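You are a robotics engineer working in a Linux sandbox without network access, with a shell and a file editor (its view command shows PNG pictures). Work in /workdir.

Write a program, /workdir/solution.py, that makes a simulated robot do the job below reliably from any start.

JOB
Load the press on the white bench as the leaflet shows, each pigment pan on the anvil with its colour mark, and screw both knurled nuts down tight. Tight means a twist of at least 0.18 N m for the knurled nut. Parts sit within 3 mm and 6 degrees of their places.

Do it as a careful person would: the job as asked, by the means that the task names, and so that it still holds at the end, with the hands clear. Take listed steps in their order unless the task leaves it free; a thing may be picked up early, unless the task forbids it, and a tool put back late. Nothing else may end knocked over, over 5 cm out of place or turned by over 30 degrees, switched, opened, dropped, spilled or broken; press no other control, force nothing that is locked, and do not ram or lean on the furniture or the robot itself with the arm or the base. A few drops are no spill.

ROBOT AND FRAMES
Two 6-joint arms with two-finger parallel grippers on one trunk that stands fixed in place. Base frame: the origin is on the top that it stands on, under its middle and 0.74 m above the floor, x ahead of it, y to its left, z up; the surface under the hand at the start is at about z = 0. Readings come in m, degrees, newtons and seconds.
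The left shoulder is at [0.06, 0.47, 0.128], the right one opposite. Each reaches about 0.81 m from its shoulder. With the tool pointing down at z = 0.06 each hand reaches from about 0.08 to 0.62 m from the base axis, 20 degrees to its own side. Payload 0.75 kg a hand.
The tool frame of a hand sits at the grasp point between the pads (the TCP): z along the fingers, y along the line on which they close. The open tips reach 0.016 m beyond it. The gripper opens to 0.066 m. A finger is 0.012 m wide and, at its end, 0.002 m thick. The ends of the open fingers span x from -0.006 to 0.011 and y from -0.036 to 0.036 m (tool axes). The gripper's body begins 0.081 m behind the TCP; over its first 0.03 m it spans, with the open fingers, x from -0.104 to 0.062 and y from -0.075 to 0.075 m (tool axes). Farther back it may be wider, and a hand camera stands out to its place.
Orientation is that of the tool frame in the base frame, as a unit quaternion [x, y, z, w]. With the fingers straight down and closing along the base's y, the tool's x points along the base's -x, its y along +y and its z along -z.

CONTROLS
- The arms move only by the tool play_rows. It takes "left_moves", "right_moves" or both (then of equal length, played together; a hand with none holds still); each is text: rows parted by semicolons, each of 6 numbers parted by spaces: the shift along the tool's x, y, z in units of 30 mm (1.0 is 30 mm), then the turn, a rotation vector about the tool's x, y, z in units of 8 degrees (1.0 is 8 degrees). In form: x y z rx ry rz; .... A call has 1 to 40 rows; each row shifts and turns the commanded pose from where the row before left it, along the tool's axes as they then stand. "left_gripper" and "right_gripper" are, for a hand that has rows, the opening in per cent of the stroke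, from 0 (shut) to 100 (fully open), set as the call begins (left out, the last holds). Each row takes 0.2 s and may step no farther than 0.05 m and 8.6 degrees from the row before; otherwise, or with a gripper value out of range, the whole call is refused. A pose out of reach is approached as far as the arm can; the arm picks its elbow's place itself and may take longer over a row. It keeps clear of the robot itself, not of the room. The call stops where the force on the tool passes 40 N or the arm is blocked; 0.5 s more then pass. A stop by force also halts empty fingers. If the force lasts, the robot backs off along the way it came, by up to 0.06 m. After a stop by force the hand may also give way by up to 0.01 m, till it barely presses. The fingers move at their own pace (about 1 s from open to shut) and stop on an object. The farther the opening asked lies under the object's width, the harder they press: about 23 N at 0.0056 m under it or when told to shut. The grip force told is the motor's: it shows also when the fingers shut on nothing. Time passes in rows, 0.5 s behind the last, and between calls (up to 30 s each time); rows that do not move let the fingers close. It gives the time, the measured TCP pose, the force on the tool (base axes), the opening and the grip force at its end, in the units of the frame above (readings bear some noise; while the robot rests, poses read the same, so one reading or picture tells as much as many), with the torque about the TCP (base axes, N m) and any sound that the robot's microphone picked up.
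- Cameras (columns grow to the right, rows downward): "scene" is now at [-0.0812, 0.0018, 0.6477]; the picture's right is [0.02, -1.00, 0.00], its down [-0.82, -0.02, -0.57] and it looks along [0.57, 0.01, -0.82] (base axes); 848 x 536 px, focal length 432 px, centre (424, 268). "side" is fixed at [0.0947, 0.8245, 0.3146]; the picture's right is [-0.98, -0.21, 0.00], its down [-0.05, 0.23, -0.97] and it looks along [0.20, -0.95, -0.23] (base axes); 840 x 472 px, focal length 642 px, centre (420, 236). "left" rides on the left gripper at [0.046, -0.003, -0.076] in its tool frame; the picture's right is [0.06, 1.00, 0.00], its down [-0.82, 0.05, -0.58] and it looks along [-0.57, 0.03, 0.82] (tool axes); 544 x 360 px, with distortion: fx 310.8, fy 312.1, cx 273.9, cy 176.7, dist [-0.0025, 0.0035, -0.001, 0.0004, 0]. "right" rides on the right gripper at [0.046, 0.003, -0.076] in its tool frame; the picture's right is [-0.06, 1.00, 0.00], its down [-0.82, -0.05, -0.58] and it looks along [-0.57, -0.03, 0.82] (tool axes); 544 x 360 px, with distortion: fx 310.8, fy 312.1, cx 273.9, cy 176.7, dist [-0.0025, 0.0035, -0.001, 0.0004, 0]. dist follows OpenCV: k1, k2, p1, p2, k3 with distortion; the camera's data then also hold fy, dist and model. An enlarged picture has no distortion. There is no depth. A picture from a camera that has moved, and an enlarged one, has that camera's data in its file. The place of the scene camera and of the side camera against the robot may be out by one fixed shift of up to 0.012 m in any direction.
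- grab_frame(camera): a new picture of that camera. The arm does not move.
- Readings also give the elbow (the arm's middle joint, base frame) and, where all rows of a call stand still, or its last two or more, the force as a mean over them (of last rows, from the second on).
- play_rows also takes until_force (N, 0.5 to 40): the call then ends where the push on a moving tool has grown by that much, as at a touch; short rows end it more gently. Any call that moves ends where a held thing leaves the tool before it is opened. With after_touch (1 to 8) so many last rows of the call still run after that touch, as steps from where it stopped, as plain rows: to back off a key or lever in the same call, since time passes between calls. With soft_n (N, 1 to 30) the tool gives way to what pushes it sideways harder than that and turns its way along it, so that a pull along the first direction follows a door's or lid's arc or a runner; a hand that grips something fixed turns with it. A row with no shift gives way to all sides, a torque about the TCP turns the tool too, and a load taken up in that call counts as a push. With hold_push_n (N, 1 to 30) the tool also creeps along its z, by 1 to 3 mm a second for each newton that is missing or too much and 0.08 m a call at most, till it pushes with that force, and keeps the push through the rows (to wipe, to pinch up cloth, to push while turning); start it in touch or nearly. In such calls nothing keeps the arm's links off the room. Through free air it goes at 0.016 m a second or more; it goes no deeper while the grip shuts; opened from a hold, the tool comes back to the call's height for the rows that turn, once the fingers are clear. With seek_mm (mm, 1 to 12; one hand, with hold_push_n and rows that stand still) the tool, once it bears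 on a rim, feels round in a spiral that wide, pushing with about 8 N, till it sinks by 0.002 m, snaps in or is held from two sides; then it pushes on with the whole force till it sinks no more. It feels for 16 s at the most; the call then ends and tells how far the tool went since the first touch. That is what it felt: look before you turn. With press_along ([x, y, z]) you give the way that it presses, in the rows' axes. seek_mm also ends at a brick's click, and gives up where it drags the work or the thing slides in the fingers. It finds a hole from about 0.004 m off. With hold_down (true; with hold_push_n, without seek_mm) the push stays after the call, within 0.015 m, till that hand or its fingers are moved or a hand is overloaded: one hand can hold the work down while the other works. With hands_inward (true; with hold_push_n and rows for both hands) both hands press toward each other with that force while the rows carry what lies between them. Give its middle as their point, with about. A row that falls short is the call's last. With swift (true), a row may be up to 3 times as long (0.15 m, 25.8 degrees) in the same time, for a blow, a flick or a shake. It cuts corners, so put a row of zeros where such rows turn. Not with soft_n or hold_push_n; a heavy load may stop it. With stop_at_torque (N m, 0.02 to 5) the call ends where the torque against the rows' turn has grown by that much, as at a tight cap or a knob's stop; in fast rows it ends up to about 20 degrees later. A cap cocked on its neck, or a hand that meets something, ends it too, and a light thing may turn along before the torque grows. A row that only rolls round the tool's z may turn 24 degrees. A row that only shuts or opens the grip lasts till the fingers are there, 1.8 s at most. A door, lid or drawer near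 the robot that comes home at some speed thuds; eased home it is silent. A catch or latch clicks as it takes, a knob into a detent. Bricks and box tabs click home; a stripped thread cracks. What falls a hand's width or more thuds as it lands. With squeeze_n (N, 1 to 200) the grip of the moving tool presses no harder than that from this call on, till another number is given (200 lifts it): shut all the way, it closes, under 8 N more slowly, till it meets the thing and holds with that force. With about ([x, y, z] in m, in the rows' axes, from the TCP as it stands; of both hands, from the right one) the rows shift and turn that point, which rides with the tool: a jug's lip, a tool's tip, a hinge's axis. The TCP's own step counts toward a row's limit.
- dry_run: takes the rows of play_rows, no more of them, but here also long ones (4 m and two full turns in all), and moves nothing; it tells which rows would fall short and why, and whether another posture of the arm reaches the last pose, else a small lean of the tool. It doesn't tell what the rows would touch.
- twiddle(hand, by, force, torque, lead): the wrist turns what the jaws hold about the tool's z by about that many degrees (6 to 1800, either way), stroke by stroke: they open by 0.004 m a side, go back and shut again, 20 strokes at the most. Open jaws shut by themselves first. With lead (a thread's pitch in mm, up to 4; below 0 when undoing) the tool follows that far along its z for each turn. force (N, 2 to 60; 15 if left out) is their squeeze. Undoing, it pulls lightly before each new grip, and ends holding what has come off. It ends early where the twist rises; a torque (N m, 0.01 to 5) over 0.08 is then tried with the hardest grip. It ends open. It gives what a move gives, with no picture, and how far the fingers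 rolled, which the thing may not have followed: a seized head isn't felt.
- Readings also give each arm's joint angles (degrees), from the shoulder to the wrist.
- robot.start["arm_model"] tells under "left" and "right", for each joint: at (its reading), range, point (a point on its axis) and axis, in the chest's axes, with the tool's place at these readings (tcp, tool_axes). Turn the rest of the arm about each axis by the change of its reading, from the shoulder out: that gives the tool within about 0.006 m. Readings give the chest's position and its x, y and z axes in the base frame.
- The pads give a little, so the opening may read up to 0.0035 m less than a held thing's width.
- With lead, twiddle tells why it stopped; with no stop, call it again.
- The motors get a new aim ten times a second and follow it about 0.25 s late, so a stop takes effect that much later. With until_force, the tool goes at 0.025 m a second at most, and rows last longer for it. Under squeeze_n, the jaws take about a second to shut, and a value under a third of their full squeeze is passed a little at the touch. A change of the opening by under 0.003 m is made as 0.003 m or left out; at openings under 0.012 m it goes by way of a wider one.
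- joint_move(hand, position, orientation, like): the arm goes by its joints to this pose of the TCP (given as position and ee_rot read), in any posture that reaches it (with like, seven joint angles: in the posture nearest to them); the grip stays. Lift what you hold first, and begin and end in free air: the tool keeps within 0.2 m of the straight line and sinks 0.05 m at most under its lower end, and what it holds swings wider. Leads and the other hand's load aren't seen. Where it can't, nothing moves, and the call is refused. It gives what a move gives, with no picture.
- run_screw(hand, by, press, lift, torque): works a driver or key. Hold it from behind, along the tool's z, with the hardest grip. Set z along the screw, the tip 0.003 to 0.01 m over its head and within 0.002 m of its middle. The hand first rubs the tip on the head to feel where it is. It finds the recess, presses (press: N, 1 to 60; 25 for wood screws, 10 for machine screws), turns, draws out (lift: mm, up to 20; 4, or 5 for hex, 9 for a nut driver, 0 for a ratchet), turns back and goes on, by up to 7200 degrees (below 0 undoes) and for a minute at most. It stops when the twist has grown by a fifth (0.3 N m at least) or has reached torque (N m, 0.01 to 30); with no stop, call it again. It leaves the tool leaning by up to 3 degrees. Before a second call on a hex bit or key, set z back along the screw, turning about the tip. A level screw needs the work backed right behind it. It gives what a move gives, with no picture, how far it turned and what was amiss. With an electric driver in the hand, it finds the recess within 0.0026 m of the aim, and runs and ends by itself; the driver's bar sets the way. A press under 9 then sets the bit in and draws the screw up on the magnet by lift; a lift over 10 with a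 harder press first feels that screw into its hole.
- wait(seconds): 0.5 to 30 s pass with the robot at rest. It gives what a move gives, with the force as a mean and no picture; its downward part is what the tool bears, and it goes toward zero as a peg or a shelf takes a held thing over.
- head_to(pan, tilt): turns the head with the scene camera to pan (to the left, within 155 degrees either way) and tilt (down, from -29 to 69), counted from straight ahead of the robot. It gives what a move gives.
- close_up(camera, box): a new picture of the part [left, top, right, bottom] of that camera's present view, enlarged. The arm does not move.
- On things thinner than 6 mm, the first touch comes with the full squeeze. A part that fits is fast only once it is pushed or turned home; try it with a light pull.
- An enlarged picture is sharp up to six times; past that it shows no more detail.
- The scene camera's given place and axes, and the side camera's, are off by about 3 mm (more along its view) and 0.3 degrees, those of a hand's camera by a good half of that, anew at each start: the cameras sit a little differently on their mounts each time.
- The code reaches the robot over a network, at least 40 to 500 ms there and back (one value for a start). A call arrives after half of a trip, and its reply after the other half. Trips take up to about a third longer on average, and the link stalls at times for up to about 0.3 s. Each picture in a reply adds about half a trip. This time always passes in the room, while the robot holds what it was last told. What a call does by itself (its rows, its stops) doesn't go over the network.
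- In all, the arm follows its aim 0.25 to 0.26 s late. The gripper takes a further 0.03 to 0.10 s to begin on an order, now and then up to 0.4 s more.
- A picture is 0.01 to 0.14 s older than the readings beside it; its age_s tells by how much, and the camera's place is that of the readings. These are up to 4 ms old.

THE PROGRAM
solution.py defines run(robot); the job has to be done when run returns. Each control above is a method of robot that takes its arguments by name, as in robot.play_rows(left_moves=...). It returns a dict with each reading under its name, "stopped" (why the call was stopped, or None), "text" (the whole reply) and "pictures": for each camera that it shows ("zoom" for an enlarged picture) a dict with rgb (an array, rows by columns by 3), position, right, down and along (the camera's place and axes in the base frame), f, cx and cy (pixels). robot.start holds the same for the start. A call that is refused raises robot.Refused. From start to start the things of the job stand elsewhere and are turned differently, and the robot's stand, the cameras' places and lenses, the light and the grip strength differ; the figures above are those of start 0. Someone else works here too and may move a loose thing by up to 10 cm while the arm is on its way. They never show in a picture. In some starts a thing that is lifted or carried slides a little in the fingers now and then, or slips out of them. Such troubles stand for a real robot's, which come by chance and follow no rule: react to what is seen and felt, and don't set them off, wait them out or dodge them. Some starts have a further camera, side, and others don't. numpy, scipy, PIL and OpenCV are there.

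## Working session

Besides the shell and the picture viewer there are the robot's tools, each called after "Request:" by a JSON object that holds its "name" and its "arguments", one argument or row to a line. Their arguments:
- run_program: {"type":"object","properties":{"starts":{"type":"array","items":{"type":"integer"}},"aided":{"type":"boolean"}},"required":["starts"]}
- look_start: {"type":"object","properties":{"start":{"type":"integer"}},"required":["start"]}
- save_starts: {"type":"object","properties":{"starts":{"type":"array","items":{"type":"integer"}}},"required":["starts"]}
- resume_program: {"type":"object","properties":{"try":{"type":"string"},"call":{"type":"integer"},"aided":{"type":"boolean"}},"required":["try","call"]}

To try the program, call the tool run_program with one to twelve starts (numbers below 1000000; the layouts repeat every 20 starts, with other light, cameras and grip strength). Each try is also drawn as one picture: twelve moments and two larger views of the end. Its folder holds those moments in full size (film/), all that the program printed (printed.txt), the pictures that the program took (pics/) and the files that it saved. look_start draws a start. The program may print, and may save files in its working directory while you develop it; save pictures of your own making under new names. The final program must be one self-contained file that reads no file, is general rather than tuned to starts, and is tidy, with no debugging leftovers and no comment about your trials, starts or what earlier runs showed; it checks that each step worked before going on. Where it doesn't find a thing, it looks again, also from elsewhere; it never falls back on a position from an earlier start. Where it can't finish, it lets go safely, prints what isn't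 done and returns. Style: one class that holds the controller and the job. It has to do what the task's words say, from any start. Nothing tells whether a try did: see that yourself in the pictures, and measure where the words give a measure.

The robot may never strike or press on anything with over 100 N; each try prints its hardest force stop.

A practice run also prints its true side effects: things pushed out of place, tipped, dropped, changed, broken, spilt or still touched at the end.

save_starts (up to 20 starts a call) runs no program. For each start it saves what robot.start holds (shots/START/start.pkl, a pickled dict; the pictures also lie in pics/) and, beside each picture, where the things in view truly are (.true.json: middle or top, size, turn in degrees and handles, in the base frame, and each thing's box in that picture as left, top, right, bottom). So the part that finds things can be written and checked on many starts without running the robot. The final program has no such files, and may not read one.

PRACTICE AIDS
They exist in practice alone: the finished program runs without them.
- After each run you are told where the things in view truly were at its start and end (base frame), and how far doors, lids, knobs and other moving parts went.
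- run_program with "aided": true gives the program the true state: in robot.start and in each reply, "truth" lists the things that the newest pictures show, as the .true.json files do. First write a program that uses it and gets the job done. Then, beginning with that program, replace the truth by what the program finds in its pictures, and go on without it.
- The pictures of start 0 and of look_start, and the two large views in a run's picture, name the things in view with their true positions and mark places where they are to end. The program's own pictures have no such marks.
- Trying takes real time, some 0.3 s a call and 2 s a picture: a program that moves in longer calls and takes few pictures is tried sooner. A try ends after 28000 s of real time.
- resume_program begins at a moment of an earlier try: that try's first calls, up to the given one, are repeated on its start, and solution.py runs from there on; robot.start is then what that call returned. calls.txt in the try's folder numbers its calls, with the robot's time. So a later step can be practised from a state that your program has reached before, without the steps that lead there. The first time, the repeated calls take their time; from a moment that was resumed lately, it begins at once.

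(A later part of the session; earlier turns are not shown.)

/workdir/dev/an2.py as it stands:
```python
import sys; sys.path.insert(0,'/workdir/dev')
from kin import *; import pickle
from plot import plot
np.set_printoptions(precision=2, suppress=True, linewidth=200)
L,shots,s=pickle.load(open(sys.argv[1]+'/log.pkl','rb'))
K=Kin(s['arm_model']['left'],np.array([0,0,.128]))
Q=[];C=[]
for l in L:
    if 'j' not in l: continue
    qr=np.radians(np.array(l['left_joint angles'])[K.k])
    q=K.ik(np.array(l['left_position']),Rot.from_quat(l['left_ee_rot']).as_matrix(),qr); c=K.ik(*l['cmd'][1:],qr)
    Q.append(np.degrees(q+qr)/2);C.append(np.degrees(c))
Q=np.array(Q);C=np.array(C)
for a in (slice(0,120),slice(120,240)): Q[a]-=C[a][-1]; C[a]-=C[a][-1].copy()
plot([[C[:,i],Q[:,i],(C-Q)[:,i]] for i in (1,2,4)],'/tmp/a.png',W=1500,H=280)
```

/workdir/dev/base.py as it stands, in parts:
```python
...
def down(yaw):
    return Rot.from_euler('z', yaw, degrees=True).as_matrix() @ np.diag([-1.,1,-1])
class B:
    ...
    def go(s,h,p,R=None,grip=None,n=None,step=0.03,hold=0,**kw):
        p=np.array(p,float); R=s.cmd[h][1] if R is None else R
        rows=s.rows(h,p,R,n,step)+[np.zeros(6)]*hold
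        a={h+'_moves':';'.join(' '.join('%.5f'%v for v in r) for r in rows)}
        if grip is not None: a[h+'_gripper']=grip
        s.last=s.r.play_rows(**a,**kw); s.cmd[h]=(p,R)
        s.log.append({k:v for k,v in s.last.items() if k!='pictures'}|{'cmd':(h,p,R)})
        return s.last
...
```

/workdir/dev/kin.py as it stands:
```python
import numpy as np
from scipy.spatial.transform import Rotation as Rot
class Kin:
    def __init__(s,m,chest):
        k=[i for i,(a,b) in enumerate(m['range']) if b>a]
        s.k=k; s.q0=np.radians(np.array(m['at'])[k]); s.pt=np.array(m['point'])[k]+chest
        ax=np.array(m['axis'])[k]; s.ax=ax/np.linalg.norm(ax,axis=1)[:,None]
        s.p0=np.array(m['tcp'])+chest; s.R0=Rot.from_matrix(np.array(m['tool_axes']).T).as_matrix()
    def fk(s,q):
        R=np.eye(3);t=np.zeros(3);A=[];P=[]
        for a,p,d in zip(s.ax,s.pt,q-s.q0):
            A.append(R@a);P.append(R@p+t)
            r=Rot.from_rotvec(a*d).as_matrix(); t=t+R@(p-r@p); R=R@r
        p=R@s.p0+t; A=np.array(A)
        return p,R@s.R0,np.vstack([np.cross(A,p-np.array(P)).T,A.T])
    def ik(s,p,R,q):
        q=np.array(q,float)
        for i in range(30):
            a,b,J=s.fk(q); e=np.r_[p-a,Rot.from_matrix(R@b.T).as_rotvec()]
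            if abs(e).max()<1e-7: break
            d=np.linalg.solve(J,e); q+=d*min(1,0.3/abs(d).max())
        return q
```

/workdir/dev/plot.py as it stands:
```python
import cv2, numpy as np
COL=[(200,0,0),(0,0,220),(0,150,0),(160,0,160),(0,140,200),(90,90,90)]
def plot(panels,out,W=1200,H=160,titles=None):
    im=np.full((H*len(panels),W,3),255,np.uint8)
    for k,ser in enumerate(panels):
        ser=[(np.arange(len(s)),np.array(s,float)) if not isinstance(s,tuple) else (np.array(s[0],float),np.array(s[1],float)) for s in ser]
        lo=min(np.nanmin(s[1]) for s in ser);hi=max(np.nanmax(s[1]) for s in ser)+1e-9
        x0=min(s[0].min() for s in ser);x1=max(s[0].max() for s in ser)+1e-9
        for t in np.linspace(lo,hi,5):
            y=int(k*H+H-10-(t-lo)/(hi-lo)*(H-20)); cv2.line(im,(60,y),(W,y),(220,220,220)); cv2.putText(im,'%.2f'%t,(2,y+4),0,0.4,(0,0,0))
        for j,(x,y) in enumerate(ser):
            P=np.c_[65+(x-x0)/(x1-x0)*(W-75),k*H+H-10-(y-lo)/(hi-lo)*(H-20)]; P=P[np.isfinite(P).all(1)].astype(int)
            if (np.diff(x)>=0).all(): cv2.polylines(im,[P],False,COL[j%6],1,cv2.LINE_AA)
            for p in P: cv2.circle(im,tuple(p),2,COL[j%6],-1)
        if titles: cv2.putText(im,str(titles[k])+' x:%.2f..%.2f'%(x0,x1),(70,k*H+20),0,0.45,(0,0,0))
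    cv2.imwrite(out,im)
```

View /tmp/a.png

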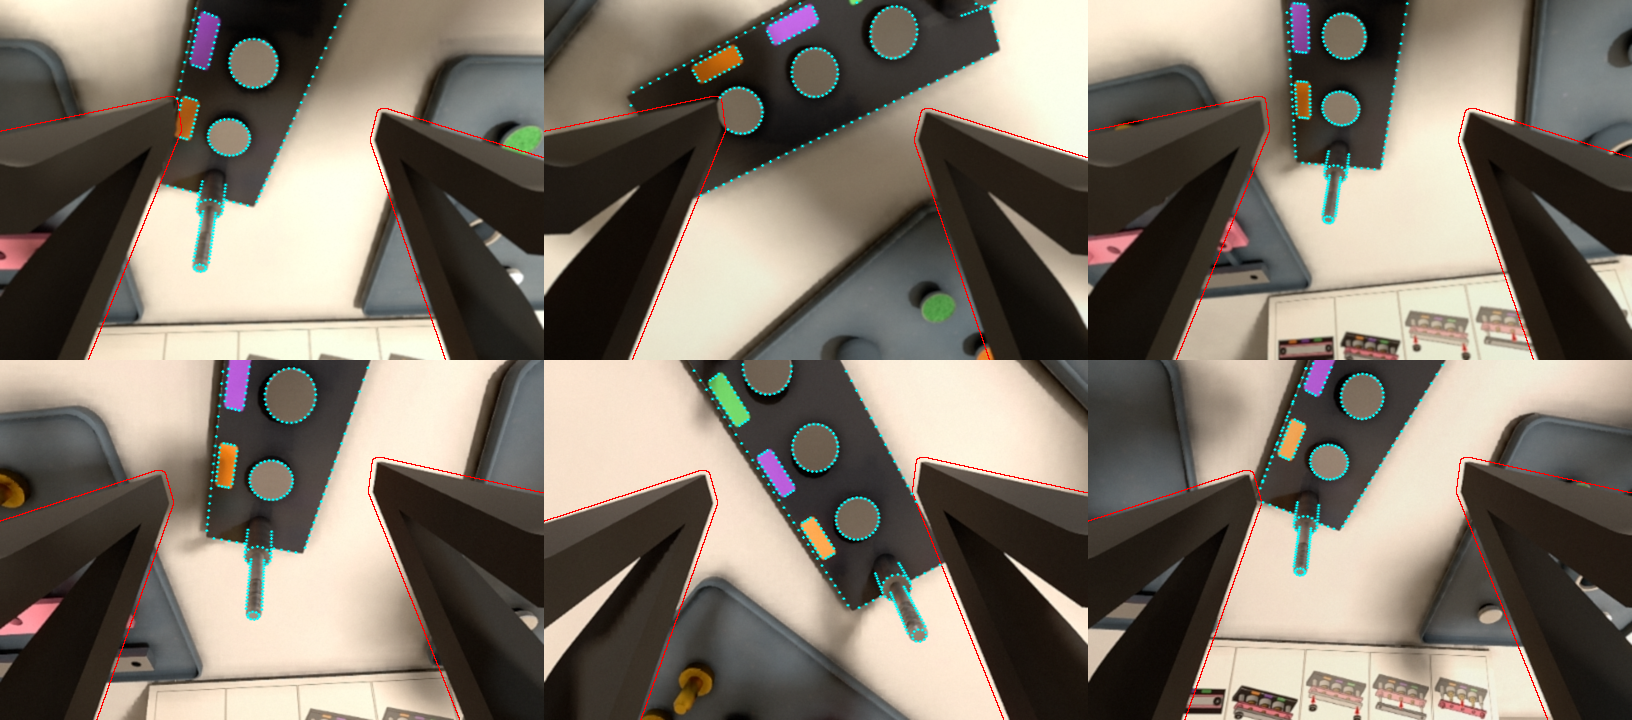

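```bash
cd /workdir
cat dev/base.py dev/kin.py > solution.py; cat >> solution.py <<'E'
def run(robot):
    b=B(robot); rng=np.random.default_rng(0)
    b.go('right',[0.25,-0.3,0.2],down(0)); h='left'
    K=Kin(robot.start['arm_model'][h],np.array([0,0,.128]))
    for P in ([0.27,0.0,0.13],[0.28,0.25,0.09]):
        b.go(h,[P[0],P[1],0.13],down(0),hold=2);b.go(h,P,down(0),hold=2)
        q0=K.ik(*b.cmd[h],np.radians(np.array(b.last[h+'_joint angles'])[K.k]))
        for j in (1,2,4,0):
            q=q0.copy()
            for d in ([-1]*10+[1]*20+[-1]*10 if j in (1,2) else [-1]*5+[1]*10+[-1]*5):
                q[j]+=np.radians((0.25 if j in (1,2) else 0.15)*d); p,R,_=K.fk(q); b.go(h,p,R); b.log[-1]['j']=j
    pickle.dump((b.log,[],{k:v for k,v in robot.start.items() if k!='pictures'}),open('log.pkl','wb'))
E
sed -i 's/for i in (1,2,4)\],.*/for i in (1,2,4,0)],"\/tmp\/a.png",W=1500,H=240)/' dev/an2.py
```

```text
(no output)
```

Request:
{"name": "run_program", "arguments": {
  "starts": [5]
}}

```text
start 5: the program ran to its end; ended at 221 s after 245 calls; force stops 0; side effects: none; picture: runs/006_start5/film.png
truly, at the start (base frame, m): three pan press middle [0.22, 0.0, 0.046], turned -17.0 degrees; pan of loose green pigment middle [0.266, 0.186, 0.015], turned -88.0 degrees; die collar middle [0.342, 0.332, 0.015], turned -88.0 degrees; pressing tile middle [0.422, 0.335, 0.014], turned -88.0 degrees; brass plunger middle [0.262, -0.19, 0.021], turned -90.0 degrees; pan of loose purple pigment middle [0.262, 0.33, 0.015], turned -88.0 degrees; die collar middle [0.344, 0.26, 0.015], turned -88.0 degrees; pressing tile middle [0.424, 0.263, 0.014], turned -88.0 degrees; brass plunger middle [0.262, -0.25, 0.021], turned -90.0 degrees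; pan of loose orange pigment middle [0.264, 0.258, 0.015], turned -88.0 degrees; die collar middle [0.346, 0.188, 0.015], turned -88.0 degrees; pressing tile middle [0.426, 0.191, 0.014], turned -88.0 degrees; brass plunger middle [0.262, -0.31, 0.021], turned -90.0 degrees; guide plate middle [0.379, -0.25, 0.022], turned -90.0 degrees; pressure bar middle [0.447, -0.25, 0.018], turned -90.0 degrees; knurled nut middle [0.315, -0.21, 0.012], turned -90.0 degrees
truly, at the end (base frame, m): three pan press middle [0.22, 0.0, 0.046], turned -17.0 degrees; pan of loose green pigment middle [0.266, 0.186, 0.015], turned -88.0 degrees; die collar middle [0.342, 0.332, 0.015], turned -88.0 degrees; pressing tile middle [0.422, 0.335, 0.014], turned -88.0 degrees; brass plunger middle [0.262, -0.19, 0.021], turned -90.0 degrees; pan of loose purple pigment middle [0.262, 0.33, 0.015], turned -88.0 degrees; die collar middle [0.344, 0.26, 0.015], turned -88.0 degrees; pressing tile middle [0.424, 0.263, 0.014], turned -88.0 degrees; brass plunger middle [0.262, -0.25, 0.021], turned -90.0 degrees; pan of loose orange pigment middle [0.264, 0.258, 0.015], turned -88.0 degrees; die collar middle [0.346, 0.188, 0.015], turned -88.0 degrees; pressing tile middle [0.426, 0.191, 0.014], turned -88.0 degrees; brass plunger middle [0.262, -0.31, 0.021], turned -90.0 degrees; guide plate middle [0.379, -0.25, 0.022], turned -90.0 degrees; pressure bar middle [0.447, -0.25, 0.018], turned -90.0 degrees; knurled nut middle [0.315, -0.21, 0.012], turned -90.0 degrees
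```

```bash
cd /workdir; python3 dev/an2.py $(ls -d runs/*start5 | tail -1)
```

```text
(no output)
```

View /tmp/a.png

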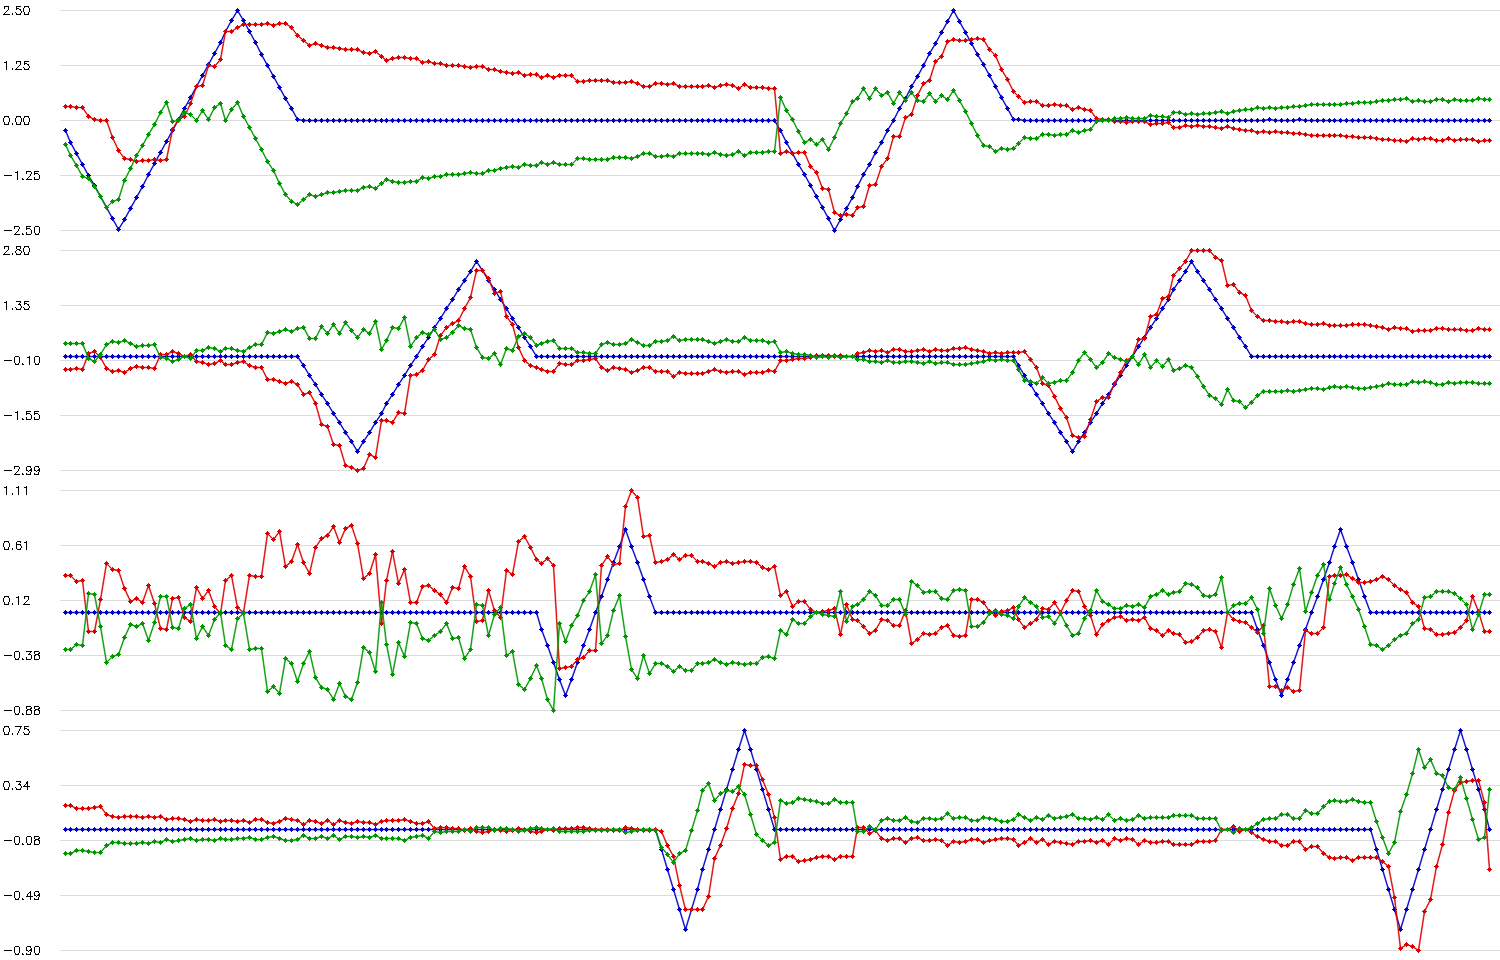

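```bash
cd /workdir; ls -la . dev runs; wc -l dev/*.py
```

```text
.:
total 36
drwxr-xr-x  7 agent agent 4096 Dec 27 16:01 .
drwxr-xr-x 22 root  root  4096 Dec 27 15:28 ..
drwxr-xr-x  2 agent agent 4096 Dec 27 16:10 dev
drwxr-xr-x  2 agent agent 4096 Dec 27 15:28 pics
drwxr-xr-x  8 agent agent 4096 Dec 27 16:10 runs
drwxr-xr-x 22 agent agent 4096 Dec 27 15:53 shots
-rw-r--r--  1 agent agent 3389 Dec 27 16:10 solution.py
drwxr-xr-x  3 agent agent 4096 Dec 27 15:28 start0

dev:
total 88
drwxr-xr-x 2 agent agent  4096 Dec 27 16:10 .
drwxr-xr-x 7 agent agent  4096 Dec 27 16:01 ..
-rw-r--r-- 1 agent agent  1147 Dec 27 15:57 an1.py
-rw-r--r-- 1 agent agent   738 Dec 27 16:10 an2.py
-rw-r--r-- 1 agent agent  1631 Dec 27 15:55 base.py
-rw-r--r-- 1 agent agent  1208 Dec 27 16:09 dv.py
-rw-r--r-- 1 agent agent  1311 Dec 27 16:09 e1.py
-rw-r--r-- 1 agent agent  2879 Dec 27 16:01 g1.py
-rw-r--r-- 1 agent agent  3671 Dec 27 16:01 g2.py
-rw-r--r-- 1 agent agent  3174 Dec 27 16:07 g3.py
-rw-r--r-- 1 agent agent  1028 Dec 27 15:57 kin.py
-rw-r--r-- 1 agent agent   607 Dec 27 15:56 mont.py
-rw-r--r-- 1 agent agent  1523 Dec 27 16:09 p1_geom.py
-rw-r--r-- 1 agent agent  8622 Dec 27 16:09 p2_shapes.py
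-rw-r--r-- 1 agent agent 10673 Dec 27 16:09 p3_vision.py
-rw-r--r-- 1 agent agent  1142 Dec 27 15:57 plot.py
-rw-r--r-- 1 agent agent  6076 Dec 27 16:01 vis0.py

runs:
total 32
drwxr-xr-x 8 agent agent 4096 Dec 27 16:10 .
drwxr-xr-x 7 agent agent 4096 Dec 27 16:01 ..
drwxr-xr-x 4 agent agent 4096 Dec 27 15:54 002_start0
drwxr-xr-x 4 agent agent 4096 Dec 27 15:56 003_start0
drwxr-xr-x 4 agent agent 4096 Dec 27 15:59 004_start0
drwxr-xr-x 4 agent agent 4096 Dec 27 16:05 005_start5
drwxr-xr-x 4 agent agent 4096 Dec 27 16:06 005_start6
drwxr-xr-x 4 agent agent 4096 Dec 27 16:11 006_start5
   21 dev/an1.py
   15 dev/an2.py
   28 dev/base.py
   19 dev/dv.py
   22 dev/e1.py
   30 dev/g1.py
   33 dev/g2.py
   48 dev/g3.py
   22 dev/kin.py
   13 dev/mont.py
   63 dev/p1_geom.py
  178 dev/p2_shapes.py
  187 dev/p3_vision.py
   16 dev/plot.py
   99 dev/vis0.py
  794 total
```

```bash
cd /workdir/dev; cat p1_geom.py p2_shapes.py p3_vision.py
```

```text
"""Loads the three-pan press. Lengths are in millimetres and poses are 4x4 matrices."""
from types import SimpleNamespace as Record

import cv2
import numpy as np
from scipy.spatial.transform import Rotation

inv = np.linalg.inv
norm = np.linalg.norm


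# ---------------------------------------------------------------- poses

def rigid(rotation=None, position=(0, 0, 0)):
    pose = np.eye(4)
    if rotation is not None:
        pose[:3, :3] = rotation
    pose[:3, 3] = position
    return pose


def turned(rotvec):
    return cv2.Rodrigues(np.array(rotvec, float))[0]


def rotvec_of(matrix):
    return Rotation.from_matrix(matrix[:3, :3]).as_rotvec()


def standing(x=0.0, y=0.0, z=0.0, yaw=0.0):
    """Pose of something upright; yaw in radians."""
    return rigid(turned([0, 0, yaw]), (x, y, z))


def nudge(step):
    """Pose of a shift and a rotation vector."""
    return rigid(turned(step[3:]), step[:3])


def step_of(pose):
    return np.r_[pose[:3, 3], rotvec_of(pose)]


def apply(pose, points):
    return np.asarray(points, float) @ pose[:3, :3].T + pose[:3, 3]


def yaw_of(pose):
    return np.arctan2(pose[1, 0], pose[0, 0])


def tilt_of(pose):
    return np.degrees(np.arccos(np.clip(pose[2, 2], -1, 1)))


def wrapped(angle, period=2 * np.pi):
    return (angle + period / 2) % period - period / 2


def spread(shift, depth, tilt, yaw):
    """Standard deviations of a pose in its own axes; the angles are given in degrees."""
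    return np.r_[shift, shift, depth, np.radians([tilt, tilt, yaw])]


# ---------------------------------------------------------------- shapes
# A shape has edges to be matched in pictures and solids that hide things or can be hit.
# An edge sample is a row: point, tangent, outward direction, kind of contrast, weight.

ANY, BRIGHT, DARK, TINT = range(4)
COLOURS = ("orange", "purple", "green")
ANVILS, POSTS = (-48.0, 0.0, 48.0), (-86.0, 86.0)
BASE_TOP, ANVIL_TOP, SHOULDER_TOP, POST_TOP, MARK_Y = 14.0, 22.0, 48.0, 92.0, -28.0


def samples(points, tangents, outward, kind, weight):
    count = len(points)
    parts = [np.broadcast_to(np.array(a, float), (count, 3)) for a in (points, tangents, outward)]
    return np.hstack(parts + [np.tile([kind, weight], (count, 1))])


def ring(x, z, radius, count, kind=ANY, weight=1.0):
    angle = (np.arange(count) + 0.5) * 2 * np.pi / count
    out = np.c_[np.cos(angle), np.sin(angle), 0 * angle]
    return samples([x, 0, z] + radius * out, np.cross([0, 0, 1], out), out, kind, weight)


def line(start, end, count, outward, kind=ANY, weight=1.0):
    start, end = np.array(start, float), np.array(end, float)
    along = (np.arange(count)[:, None] + 1) / (count + 1)
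    return samples(start + along * (end - start), (end - start) / norm(end - start), outward, kind, weight)


def outline(x, y, z, half, counts, kind=ANY, weight=1.0):
    a, b = half
    return np.vstack([line((x - a, y + s * b, z), (x + a, y + s * b, z), counts[0], (0, s, 0), kind, weight)
                      for s in (-1, 1)]
                     + [line((x + s * a, y - b, z), (x + s * a, y + b, z), counts[1], (s, 0, 0), kind, weight)
                        for s in (-1, 1)])


def solid(x, low, high, size, holes=()):
    """An upright cylinder (size is a radius) or a box (size is two half widths), with bores."""
    return Record(x=x, low=low, high=high, size=size, holes=holes)


def shape(edges, walls, solids, height, radius, round_=True):
    return Record(edges=np.vstack(edges), walls=walls, solids=solids, height=height, radius=radius, round=round_)


def press_shape():
    edges = [outline(0, 0, BASE_TOP - 0.3, (104.8, 35.8), (36, 12), DARK),
             outline(0, 0, 2.3, (104.8, 35.8), (18, 6), DARK, 0.3)]
    walls, solids = [], [solid(0, 2.3, BASE_TOP - 0.3, (104.8, 35.8))]
    for x in ANVILS:
        edges += [ring(x, ANVIL_TOP - 0.3, 12.9, 32, BRIGHT),
                  outline(x, MARK_Y, BASE_TOP, (14.05, 5.1), (8, 4), TINT)]
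        solids.append(solid(x, BASE_TOP, ANVIL_TOP - 0.3, 12.9))
    for x in POSTS:
        edges += [ring(x, SHOULDER_TOP - 0.1, 7.95, 16, ANY, 0.6), ring(x, POST_TOP, 2.9, 10, ANY, 0.6)]
        walls += [(x, BASE_TOP + 4, SHOULDER_TOP, 8.0, 7, ANY), (x, SHOULDER_TOP, POST_TOP - 1.5, 3.93, 16, ANY)]
        solids += [solid(x, BASE_TOP, SHOULDER_TOP - 0.1, 8.0), solid(x, SHOULDER_TOP, POST_TOP - 0.8, 3.93)]
    return shape(edges, walls, solids, POST_TOP, 111.0, False)


def plate_shape():
    edges = [outline(0, 0, 6, (100, 18), (50, 8)), outline(0, 0, 0, (100, 18), (24, 4), ANY, 0.5)]
    edges += [ring(x, 6, 6.8, 24) for x in ANVILS]
    edges += [ring(x, 18, r, 16) for x in POSTS for r in (9.5, 4.6)]
    solids = [solid(0, 0, 6, (100, 18), [(x, 6.8) for x in ANVILS] + [(x, 4.6) for x in POSTS])]
    solids += [solid(x, 6, 18, 9.5, [(x, 4.6)]) for x in POSTS]
    return shape(edges, [(x, 6, 18, 9.5, 2, ANY) for x in POSTS], solids, 18.0, 102.0, False)


def bar_shape():
    edges = [outline(0, 0, 9.9, (99.9, 11.9), (50, 10)), outline(0, 0, 0.2, (100, 12), (24, 4), ANY, 0.5)]
    edges += [ring(x, 9.9, 4.75, 24) for x in POSTS]
    return shape(edges, [], [solid(0, 0.2, 9.9, (100, 12), [(x, 4.75) for x in POSTS])], 10.0, 101.0, False)


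SHAPES = {
    "press": press_shape(),
    "pan": shape([ring(0, 4, 12.4, 64, TINT), ring(0, 4, 13.0, 40, ANY, 0.3)], [],
                 [solid(0, 0.5, 4, 13.0)], 4.0, 13.0),
    "collar": shape([ring(0, 21.4, 19, 48, ANY, 0.7), ring(0, 22, 15.45, 36, ANY, 0.7), ring(0, 20.2, 13.6, 48),
                     ring(0, 0.5, 19, 32, ANY, 0.5), ring(0, 1.8, 13.6, 24, ANY, 0.5)],
                    [(0, 1, 21, 19, 6, ANY)], [solid(0, 1.8, 20.2, 19, [(0, 13.6)])], 22.0, 19.0),
    "tile": shape([ring(0, 6.1, 12.5, 64, BRIGHT), ring(0, 0.9, 12.5, 64, BRIGHT)], [],
                  [solid(0, 0.9, 6.1, 12.5)], 7.0, 12.5),
    "plunger": shape([ring(0, 7.7, 12.5, 48), ring(0, 0.5, 12.5, 36, ANY, 0.7), ring(0, 33, 4.0, 20),
                      ring(0, 30.4, 6.0, 20, ANY, 0.5)], [(0, 10, 30, 6.0, 10, ANY)],
                     [solid(0, 0.5, 7.7, 12.5), solid(0, 7.7, 30.4, 6.0)], 33.0, 12.5),
    "plate": plate_shape(),
    "bar": bar_shape(),
    "nut": shape([ring(0, 15, 13.5, 56), ring(0, 15, 4.3, 32, DARK), ring(0, 5.5, 14.1, 48, ANY, 0.5)],
                 [(0, 6, 14, 14.1, 2, ANY)], [solid(0, 5.5, 14.2, 14.1, [(0, 4.3)]), solid(0, 0, 5.5, 7.6, [(0, 4.3)])],
                 15.0, 14.4),
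}


def edges_seen_from(body, eye):
    """The fixed edges of a shape and the outlines of its round walls."""
    edges = [body.edges]
    for x, low, high, radius, count, kind in body.walls:
        towards = np.arctan2(eye[1], eye[0] - x)
        opening = np.arccos(min(1.0, radius / np.hypot(eye[0] - x, eye[1])))
        for angle in (towards - opening, towards + opening):
            out = np.array([np.cos(angle), np.sin(angle), 0])
            edges.append(line([x, 0, low] + radius * out, [x, 0, high] + radius * out, count, out, kind))
    return np.vstack(edges)


def hidden(points, eye, solids, slack):
    """Which points lie behind the solids, these being grown by slack."""
    ray = eye - points
    ray[np.abs(ray) < 1e-9] = 1e-9

    def slab(axis, low, high):
        a, b = (low - points[:, axis]) / ray[:, axis], (high - points[:, axis]) / ray[:, axis]
        return np.minimum(a, b), np.maximum(a, b)

    def tube(x, radius):
        start = points[:, :2] - (x, 0)
        a, b = (ray[:, :2] ** 2).sum(1), (start * ray[:, :2]).sum(1)
        square = b * b - a * ((start ** 2).sum(1) - radius ** 2)
        root = np.sqrt(np.maximum(square, 0))
        return np.where(square > 0, (-b - root) / a, 9), np.where(square > 0, (root - b) / a, -9)

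    result = np.zeros(len(points), bool)
    for part in solids:
        spans = [slab(2, part.low - slack, part.high + slack)]
        if np.isscalar(part.size):
            spans.append(tube(part.x, part.size + slack))
        else:
            a, b = np.add(part.size, slack)
            spans += [slab(0, part.x - a, part.x + a), slab(1, -b, b)]
        enter = np.maximum(np.max([s[0] for s in spans], 0), 0)
        leave = np.minimum(np.min([s[1] for s in spans], 0), 1)
        behind = leave > enter
        for x, radius in part.holes:
            a, b = tube(x, radius - slack)
            behind &= (a > enter) | (b < leave)
        result |= behind
    return result


def distance_to(points, solids):
    """Distance from points to the nearest of the solids; bores count as filled."""
    best = np.full(points.shape[:-1], np.inf)
    for part in solids:
        x, y = points[..., 0] - part.x, points[..., 1]
        gaps = [np.maximum(part.low - points[..., 2], points[..., 2] - part.high)]
        if np.isscalar(part.size):
            gaps.append(np.hypot(x, y) - part.size)
        else:
            gaps += [np.abs(x) - part.size[0], np.abs(y) - part.size[1]]
        gaps = np.array(gaps)
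        best = np.minimum(best, norm(np.maximum(gaps, 0), axis=0) + np.minimum(gaps.max(0), 0))
    return best


# The finger on the side of +y in the tool frame, y counted from its pad.
TIP_NEAR, TIP_FAR, TIP_Z = 8.4, -1.6, 16.3
TIP_MIDDLE = (TIP_NEAR + TIP_FAR) / 2
FINGER_EDGES = (((TIP_NEAR, 0.1, TIP_Z - 0.1), (TIP_FAR, 0.1, TIP_Z + 0.1), 10, (0, -1, 0)),
                ((TIP_FAR, 0.1, TIP_Z + 0.1), (-9.1, 0.1, -30.1), 24, (0, -1, 0)),
                ((TIP_NEAR, 1.5, TIP_Z - 0.1), (14.8, 15.2, -15.1), 24, (1, 1, 1)))
FINGER_HULLS = (((TIP_NEAR, 0, TIP_Z), (TIP_NEAR, 1.5, TIP_Z), (TIP_FAR, 0, TIP_Z), (19.5, 25, -38), (19.5, 0, -38),
                 (-13, 0, -55), (-13, 45, -55), (19.5, 45, -55)),
                ((20, 0, -36), (20, 30, -36), (28, 0, -47), (28, 34, -47), (28, 0, -58), (28, 34, -58),
                 (0, 0, -58), (0, 34, -58)))


def on_finger(points, side, opening):
    return (np.array(points, float) + (0, opening / 2, 0)) * (1, side, 1)


def fingers_shape(opening):
    edges = [line(on_finger(a, side, opening), on_finger(b, side, opening), count, np.multiply(out, (1, side, 1)), DARK)
             for side in (-1, 1) for a, b, count, out in FINGER_EDGES]
    return shape(edges, [], [], TIP_Z, opening / 2, False)


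# ---------------------------------------------------------------- pictures

def make_view(picture):
    """A picture with its lens, its stated pose and the channels in which edges are sought."""
    rgb = np.asarray(picture["rgb"], np.float32)
    root = np.sqrt(rgb * 255 + 300)
    r, g, b = cv2.split(root)
    tint = norm(rgb - rgb.mean(2, keepdims=True), axis=2) * 1.5
    channels = cv2.merge([(r + g + b) / 3, (r - b) / 2, (2 * g - r - b) / 3.5, tint])
    axes = np.array([picture["right"], picture["down"], picture["along"]], float).T
    return Record(rgb=rgb, channels=cv2.GaussianBlur(channels, (0, 0), 0.7), size=np.array(rgb.shape[1::-1]),
                  pose=rigid(Rotation.from_matrix(axes).as_matrix(), np.array(picture["position"]) * 1000),
                  focal=np.array([picture["f"], picture.get("fy", picture["f"])], float),
                  centre=np.array([picture["cx"], picture["cy"]]) - 0.5,
                  lens=np.array(picture.get("dist", np.zeros(5)), float), free=np.ones(rgb.shape[:2], np.uint8))


def project(view, points):
    """Pixels of points in the camera's frame."""
    flat = np.clip(points[..., :2] / np.maximum(points[..., 2:], 1.0), -4, 4)
    x, y = flat[..., :1], flat[..., 1:]
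    k1, k2, p1, p2, k3 = view.lens
    r = np.minimum(x * x + y * y, 1.5)
    flat = flat * (1 + r * (k1 + r * (k2 + r * k3))) + np.concatenate(
        [2 * p1 * x * y + p2 * (r + 2 * x * x), p1 * (r + 2 * y * y) + 2 * p2 * x * y], -1)
    return flat * view.focal + view.centre


def lookup(image, pixels):
    """Interpolated values of an image at a table of pixels."""
    pixels = np.asarray(pixels, np.float32)
    return cv2.remap(image, pixels[..., 0], pixels[..., 1], cv2.INTER_LINEAR, borderMode=cv2.BORDER_REPLICATE)


def in_sight(view, pixels):
    inside = (pixels > 2).all(-1) & (pixels < view.size - 3).all(-1)
    cells = np.clip(np.round(pixels), 0, view.size - 1).astype(int)
    return inside & (view.free[cells[..., 1], cells[..., 0]] > 0)


def mask_fingers(view, tool, opening):
    """Marks the pixels that the fingers cover; tool is their frame as the camera sees it."""
    for side in (-1, 1):
        for hull in FINGER_HULLS:
            pixels = project(view, apply(tool, on_finger(hull, side, opening)))
            cv2.fillConvexPoly(view.free, cv2.convexHull(np.round(pixels).astype(np.int32)), 0)
    rim = int(view.focal[0] * 0.006) + 2
    view.free = cv2.erode(view.free, cv2.getStructuringElement(cv2.MORPH_ELLIPSE, (2 * rim + 1, 2 * rim + 1)))


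def traced(view, body, pose, covers=(), masked=True):
    """The edge samples of a shape that should show, with their pixels and outward normals."""
    eye = inv(pose)[:3, 3]
    edges = edges_seen_from(body, eye)
    points = apply(pose, edges[:, :3])
    pixels = project(view, points)
    keep = (points[:, 2] > 15) & ~hidden(edges[:, :3], eye, body.solids, -0.2)
    if masked:
        keep &= in_sight(view, pixels)
    for other, other_pose in covers:
        back = inv(other_pose)
        keep &= ~hidden(apply(back, points), back[:3, 3], other.solids, 0.6)
    edges, points, pixels = edges[keep], points[keep], pixels[keep]
    tangent = project(view, points + 0.05 * edges[:, 3:6] @ pose[:3, :3].T) - pixels
    outward = project(view, points + 0.05 * edges[:, 6:9] @ pose[:3, :3].T) - pixels
    normals = np.c_[-tangent[:, 1], tangent[:, 0]] / (norm(tangent, axis=1, keepdims=True) + 1e-9)
    normals *= np.where((normals * outward).sum(1, keepdims=True) < 0, -1, 1)
    return Record(points=edges[:, :3], pixels=pixels, normals=normals, kinds=edges[:, 9].astype(int),
                  weights=edges[:, 10], depth=float(np.median(points[:, 2])) if len(points) else 1.0)


def contrast(change, kind):
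    """Strength of an edge of the given kind from the channels' change in the outward direction."""
    if kind == ANY:
        return norm(change[..., :3], axis=-1)
    return np.maximum({BRIGHT: -change[..., 0], DARK: change[..., 0], TINT: -change[..., 3]}[kind], 0)


def edge_candidates(view, trace, reach):
    """Offsets and strengths of the four best edges along each sample's normal."""
    offsets = np.arange(-reach - 1, reach + 1.01, 0.5)
    across = trace.normals[:, ::-1] * (-1, 1)
    ray = trace.pixels[:, None] + offsets[:, None] * trace.normals[:, None]
    profile = sum(lookup(view.channels, ray + k * across[:, None]) for k in (-1.5, 0, 1.5)) / 3
    change, offsets = profile[:, 2:] - profile[:, :-2], offsets[1:-1]
    strength = np.zeros(change.shape[:2])
    for kind in set(trace.kinds):
        strength[trace.kinds == kind] = contrast(change[trace.kinds == kind], kind)
    before, middle, after = strength[:, :-2], strength[:, 1:-1], strength[:, 2:]
    peak = (middle >= before) & (middle > after) & in_sight(view, ray[:, 2:-2])
    place = offsets[1:-1] + 0.25 * (before - after) / np.minimum(before - 2 * middle + after, -1e-6)
    middle = np.where(peak, middle, 0)
    best = np.argsort(-middle, axis=1)[:, :4]
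    middle = np.take_along_axis(middle, best, 1)
    return np.take_along_axis(place, best, 1), middle ** 2 / (middle ** 2 + 3.0 ** 2) * (middle / (middle + 12)) ** 0.5


def refine(view, body, start, prior, sigma, covers=(), blur=1.5):
    """Fits a shape to the edges from a starting pose, held loosely to the prior pose."""
    pose, information, score, seen = start, np.zeros((6, 6)), 0.0, 0
    stiffness = np.diag(1 / np.asarray(sigma) ** 2)
    width = None
    for _ in range(12):
        trace = traced(view, body, pose, covers)
        seen = trace.weights.sum()
        if seen < 10:
            return Record(pose=pose, information=np.zeros((6, 6)), score=0.0, seen=seen)
        scale = view.focal[0] / trace.depth
        last = width is not None and width <= 0.81
        width = max(0.8, blur * scale if width is None else width * 0.62)
        offsets, strengths = edge_candidates(view, trace, np.ceil(2.5 * width + 1))
        points = apply(pose, trace.points)
        pull = trace.normals * view.focal / points[:, 2:]
        pull = np.c_[pull, -(pull * points[:, :2]).sum(1) / points[:, 2]] @ pose[:3, :3]
        jacobian = np.c_[pull, np.cross(trace.points, pull)]
        noise = np.hypot(0.12, 0.035 * scale) * np.sqrt(max(1.0, seen / 25)) * max(1.0, width / 1.5)
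        step, away = np.zeros(6), step_of(inv(prior) @ pose)
        for _ in range(4):
            misses = offsets - (jacobian @ step)[:, None]
            votes = strengths * np.exp(-0.5 * (misses / width) ** 2)
            votes *= (trace.weights * np.sqrt(votes.max(1)) / (votes.sum(1) + 0.03))[:, None]
            information = jacobian.T @ (jacobian * votes.sum(1)[:, None]) / noise ** 2
            step += np.linalg.solve(information + stiffness,
                                    jacobian.T @ (votes * misses).sum(1) / noise ** 2 - stiffness @ (away + step))
        pose = pose @ nudge(step)
        score = trace.weights @ (strengths * np.exp(-0.5 * (misses / width) ** 2)).max(1) / seen
        if last:
            break
    return Record(pose=pose, information=information, score=score, seen=seen)


def vote_map(gradients, pixels, normals, kinds, weights, half):
    """Edge support of a set of samples for every shift of up to half pixels."""
    total = np.zeros((2 * half + 1, 2 * half + 1), np.float32)
    height, width = gradients[0].shape[:2]
    for (x, y), (a, b), kind, weight in zip(np.round(pixels).astype(int), normals, kinds, weights):
        left, top, right, bottom = max(x - half, 0), max(y - half, 0), min(x + half + 1, width), min(y + half + 1, height)
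        if left < right and top < bottom:
            gx, gy = (g[top:bottom, left:right] for g in gradients)
            a, b = float(a), float(b)
            strength = np.maximum(contrast(a * gx + b * gy, kind)
                                  - 0.7 * contrast(a * gy - b * gx, ANY), 0)
            total[top - y + half:bottom - y + half, left - x + half:right - x + half] += weight * strength / (strength + 6)
    return total


def rough_poses(view, body, pose, sigma, covers):
    """Likely poses near an uncertain one, found by sliding the outline over the picture."""
    pivot = apply(pose, (0, 0, min(body.height / 2, 15)))
    cell = max(1.0, (0.7 if body.round else 1.2) * view.focal[0] / max(pivot[2], 60))
    size = np.round(view.size / cell).astype(int)
    small = cv2.resize(view.channels, tuple(size), interpolation=cv2.INTER_AREA)
    free = cv2.resize(view.free, tuple(size), interpolation=cv2.INTER_NEAREST)[..., None]
    gradients = [cv2.Sobel(small, -1, *axis, scale=0.125) * free for axis in ((1, 0), (0, 1))]
    half = int(min(3 * sigma[0] * view.focal[0] / max(pivot[2], 60) / cell + 2, 70))
    grid = np.arange(-half, half + 1) / half
    likely = np.exp(-0.25 * (grid[:, None] ** 2 + grid ** 2))
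    rises = (0,) if sigma[2] < 2.5 else (-1.5, 0, 1.5)
    turns = (0,) if body.round or sigma[5] < 0.015 else (-1.5, 0, 1.5)
    found = []
    for rise in rises:
        for turn in turns:
            trial = pose @ standing(0, 0, rise * sigma[2], turn * sigma[5])
            trace = traced(view, body, trial, covers, masked=False)
            pick = slice(None, None, max(1, len(trace.pixels) // 130))
            votes = vote_map(gradients, ((trace.pixels + 0.5) * size / view.size - 0.5)[pick], trace.normals[pick],
                             trace.kinds[pick], trace.weights[pick], half)
            votes = (cv2.GaussianBlur(votes, (0, 0), 0.8) - 0.6 * cv2.GaussianBlur(votes, (0, 0), 4)) * likely
            votes /= trace.weights[pick].sum() + 1e-6
            peaks = np.argwhere(votes >= cv2.dilate(votes, np.ones((7, 7))))
            for y, x in sorted(peaks, key=lambda p: -votes[p[0], p[1]])[:2]:
                centre = apply(trial, np.mean(trace.points, 0)) if len(trace.points) else pivot
                shift = np.r_[(np.array([x, y]) - half) * view.size / size / view.focal * centre[2], 0]
                slide = np.linalg.solve(np.c_[trial[:3, :2], centre], shift)
                found.append((votes[y, x], trial @ standing(slide[0], slide[1])))
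    return [p for _, p in sorted(found, key=lambda item: -item[0])[:3]]


def fit(view, body, pose, sigma, covers=()):
    """Pose of a shape in the camera's frame, given a guess and its standard deviations."""
    starts = [pose] + (rough_poses(view, body, pose, sigma, covers) if sigma[0] > 0.8 else [])
    fits = [refine(view, body, start, pose, sigma, covers, 1.0 if body.round else 1.5) for start in starts]
    best = max(fits, key=lambda f: f.score * f.seen ** 0.5)
    again = refine(view, body, best.pose, pose, sigma, covers, 0.5)
    return again if again.score > 0.97 * best.score else best
```

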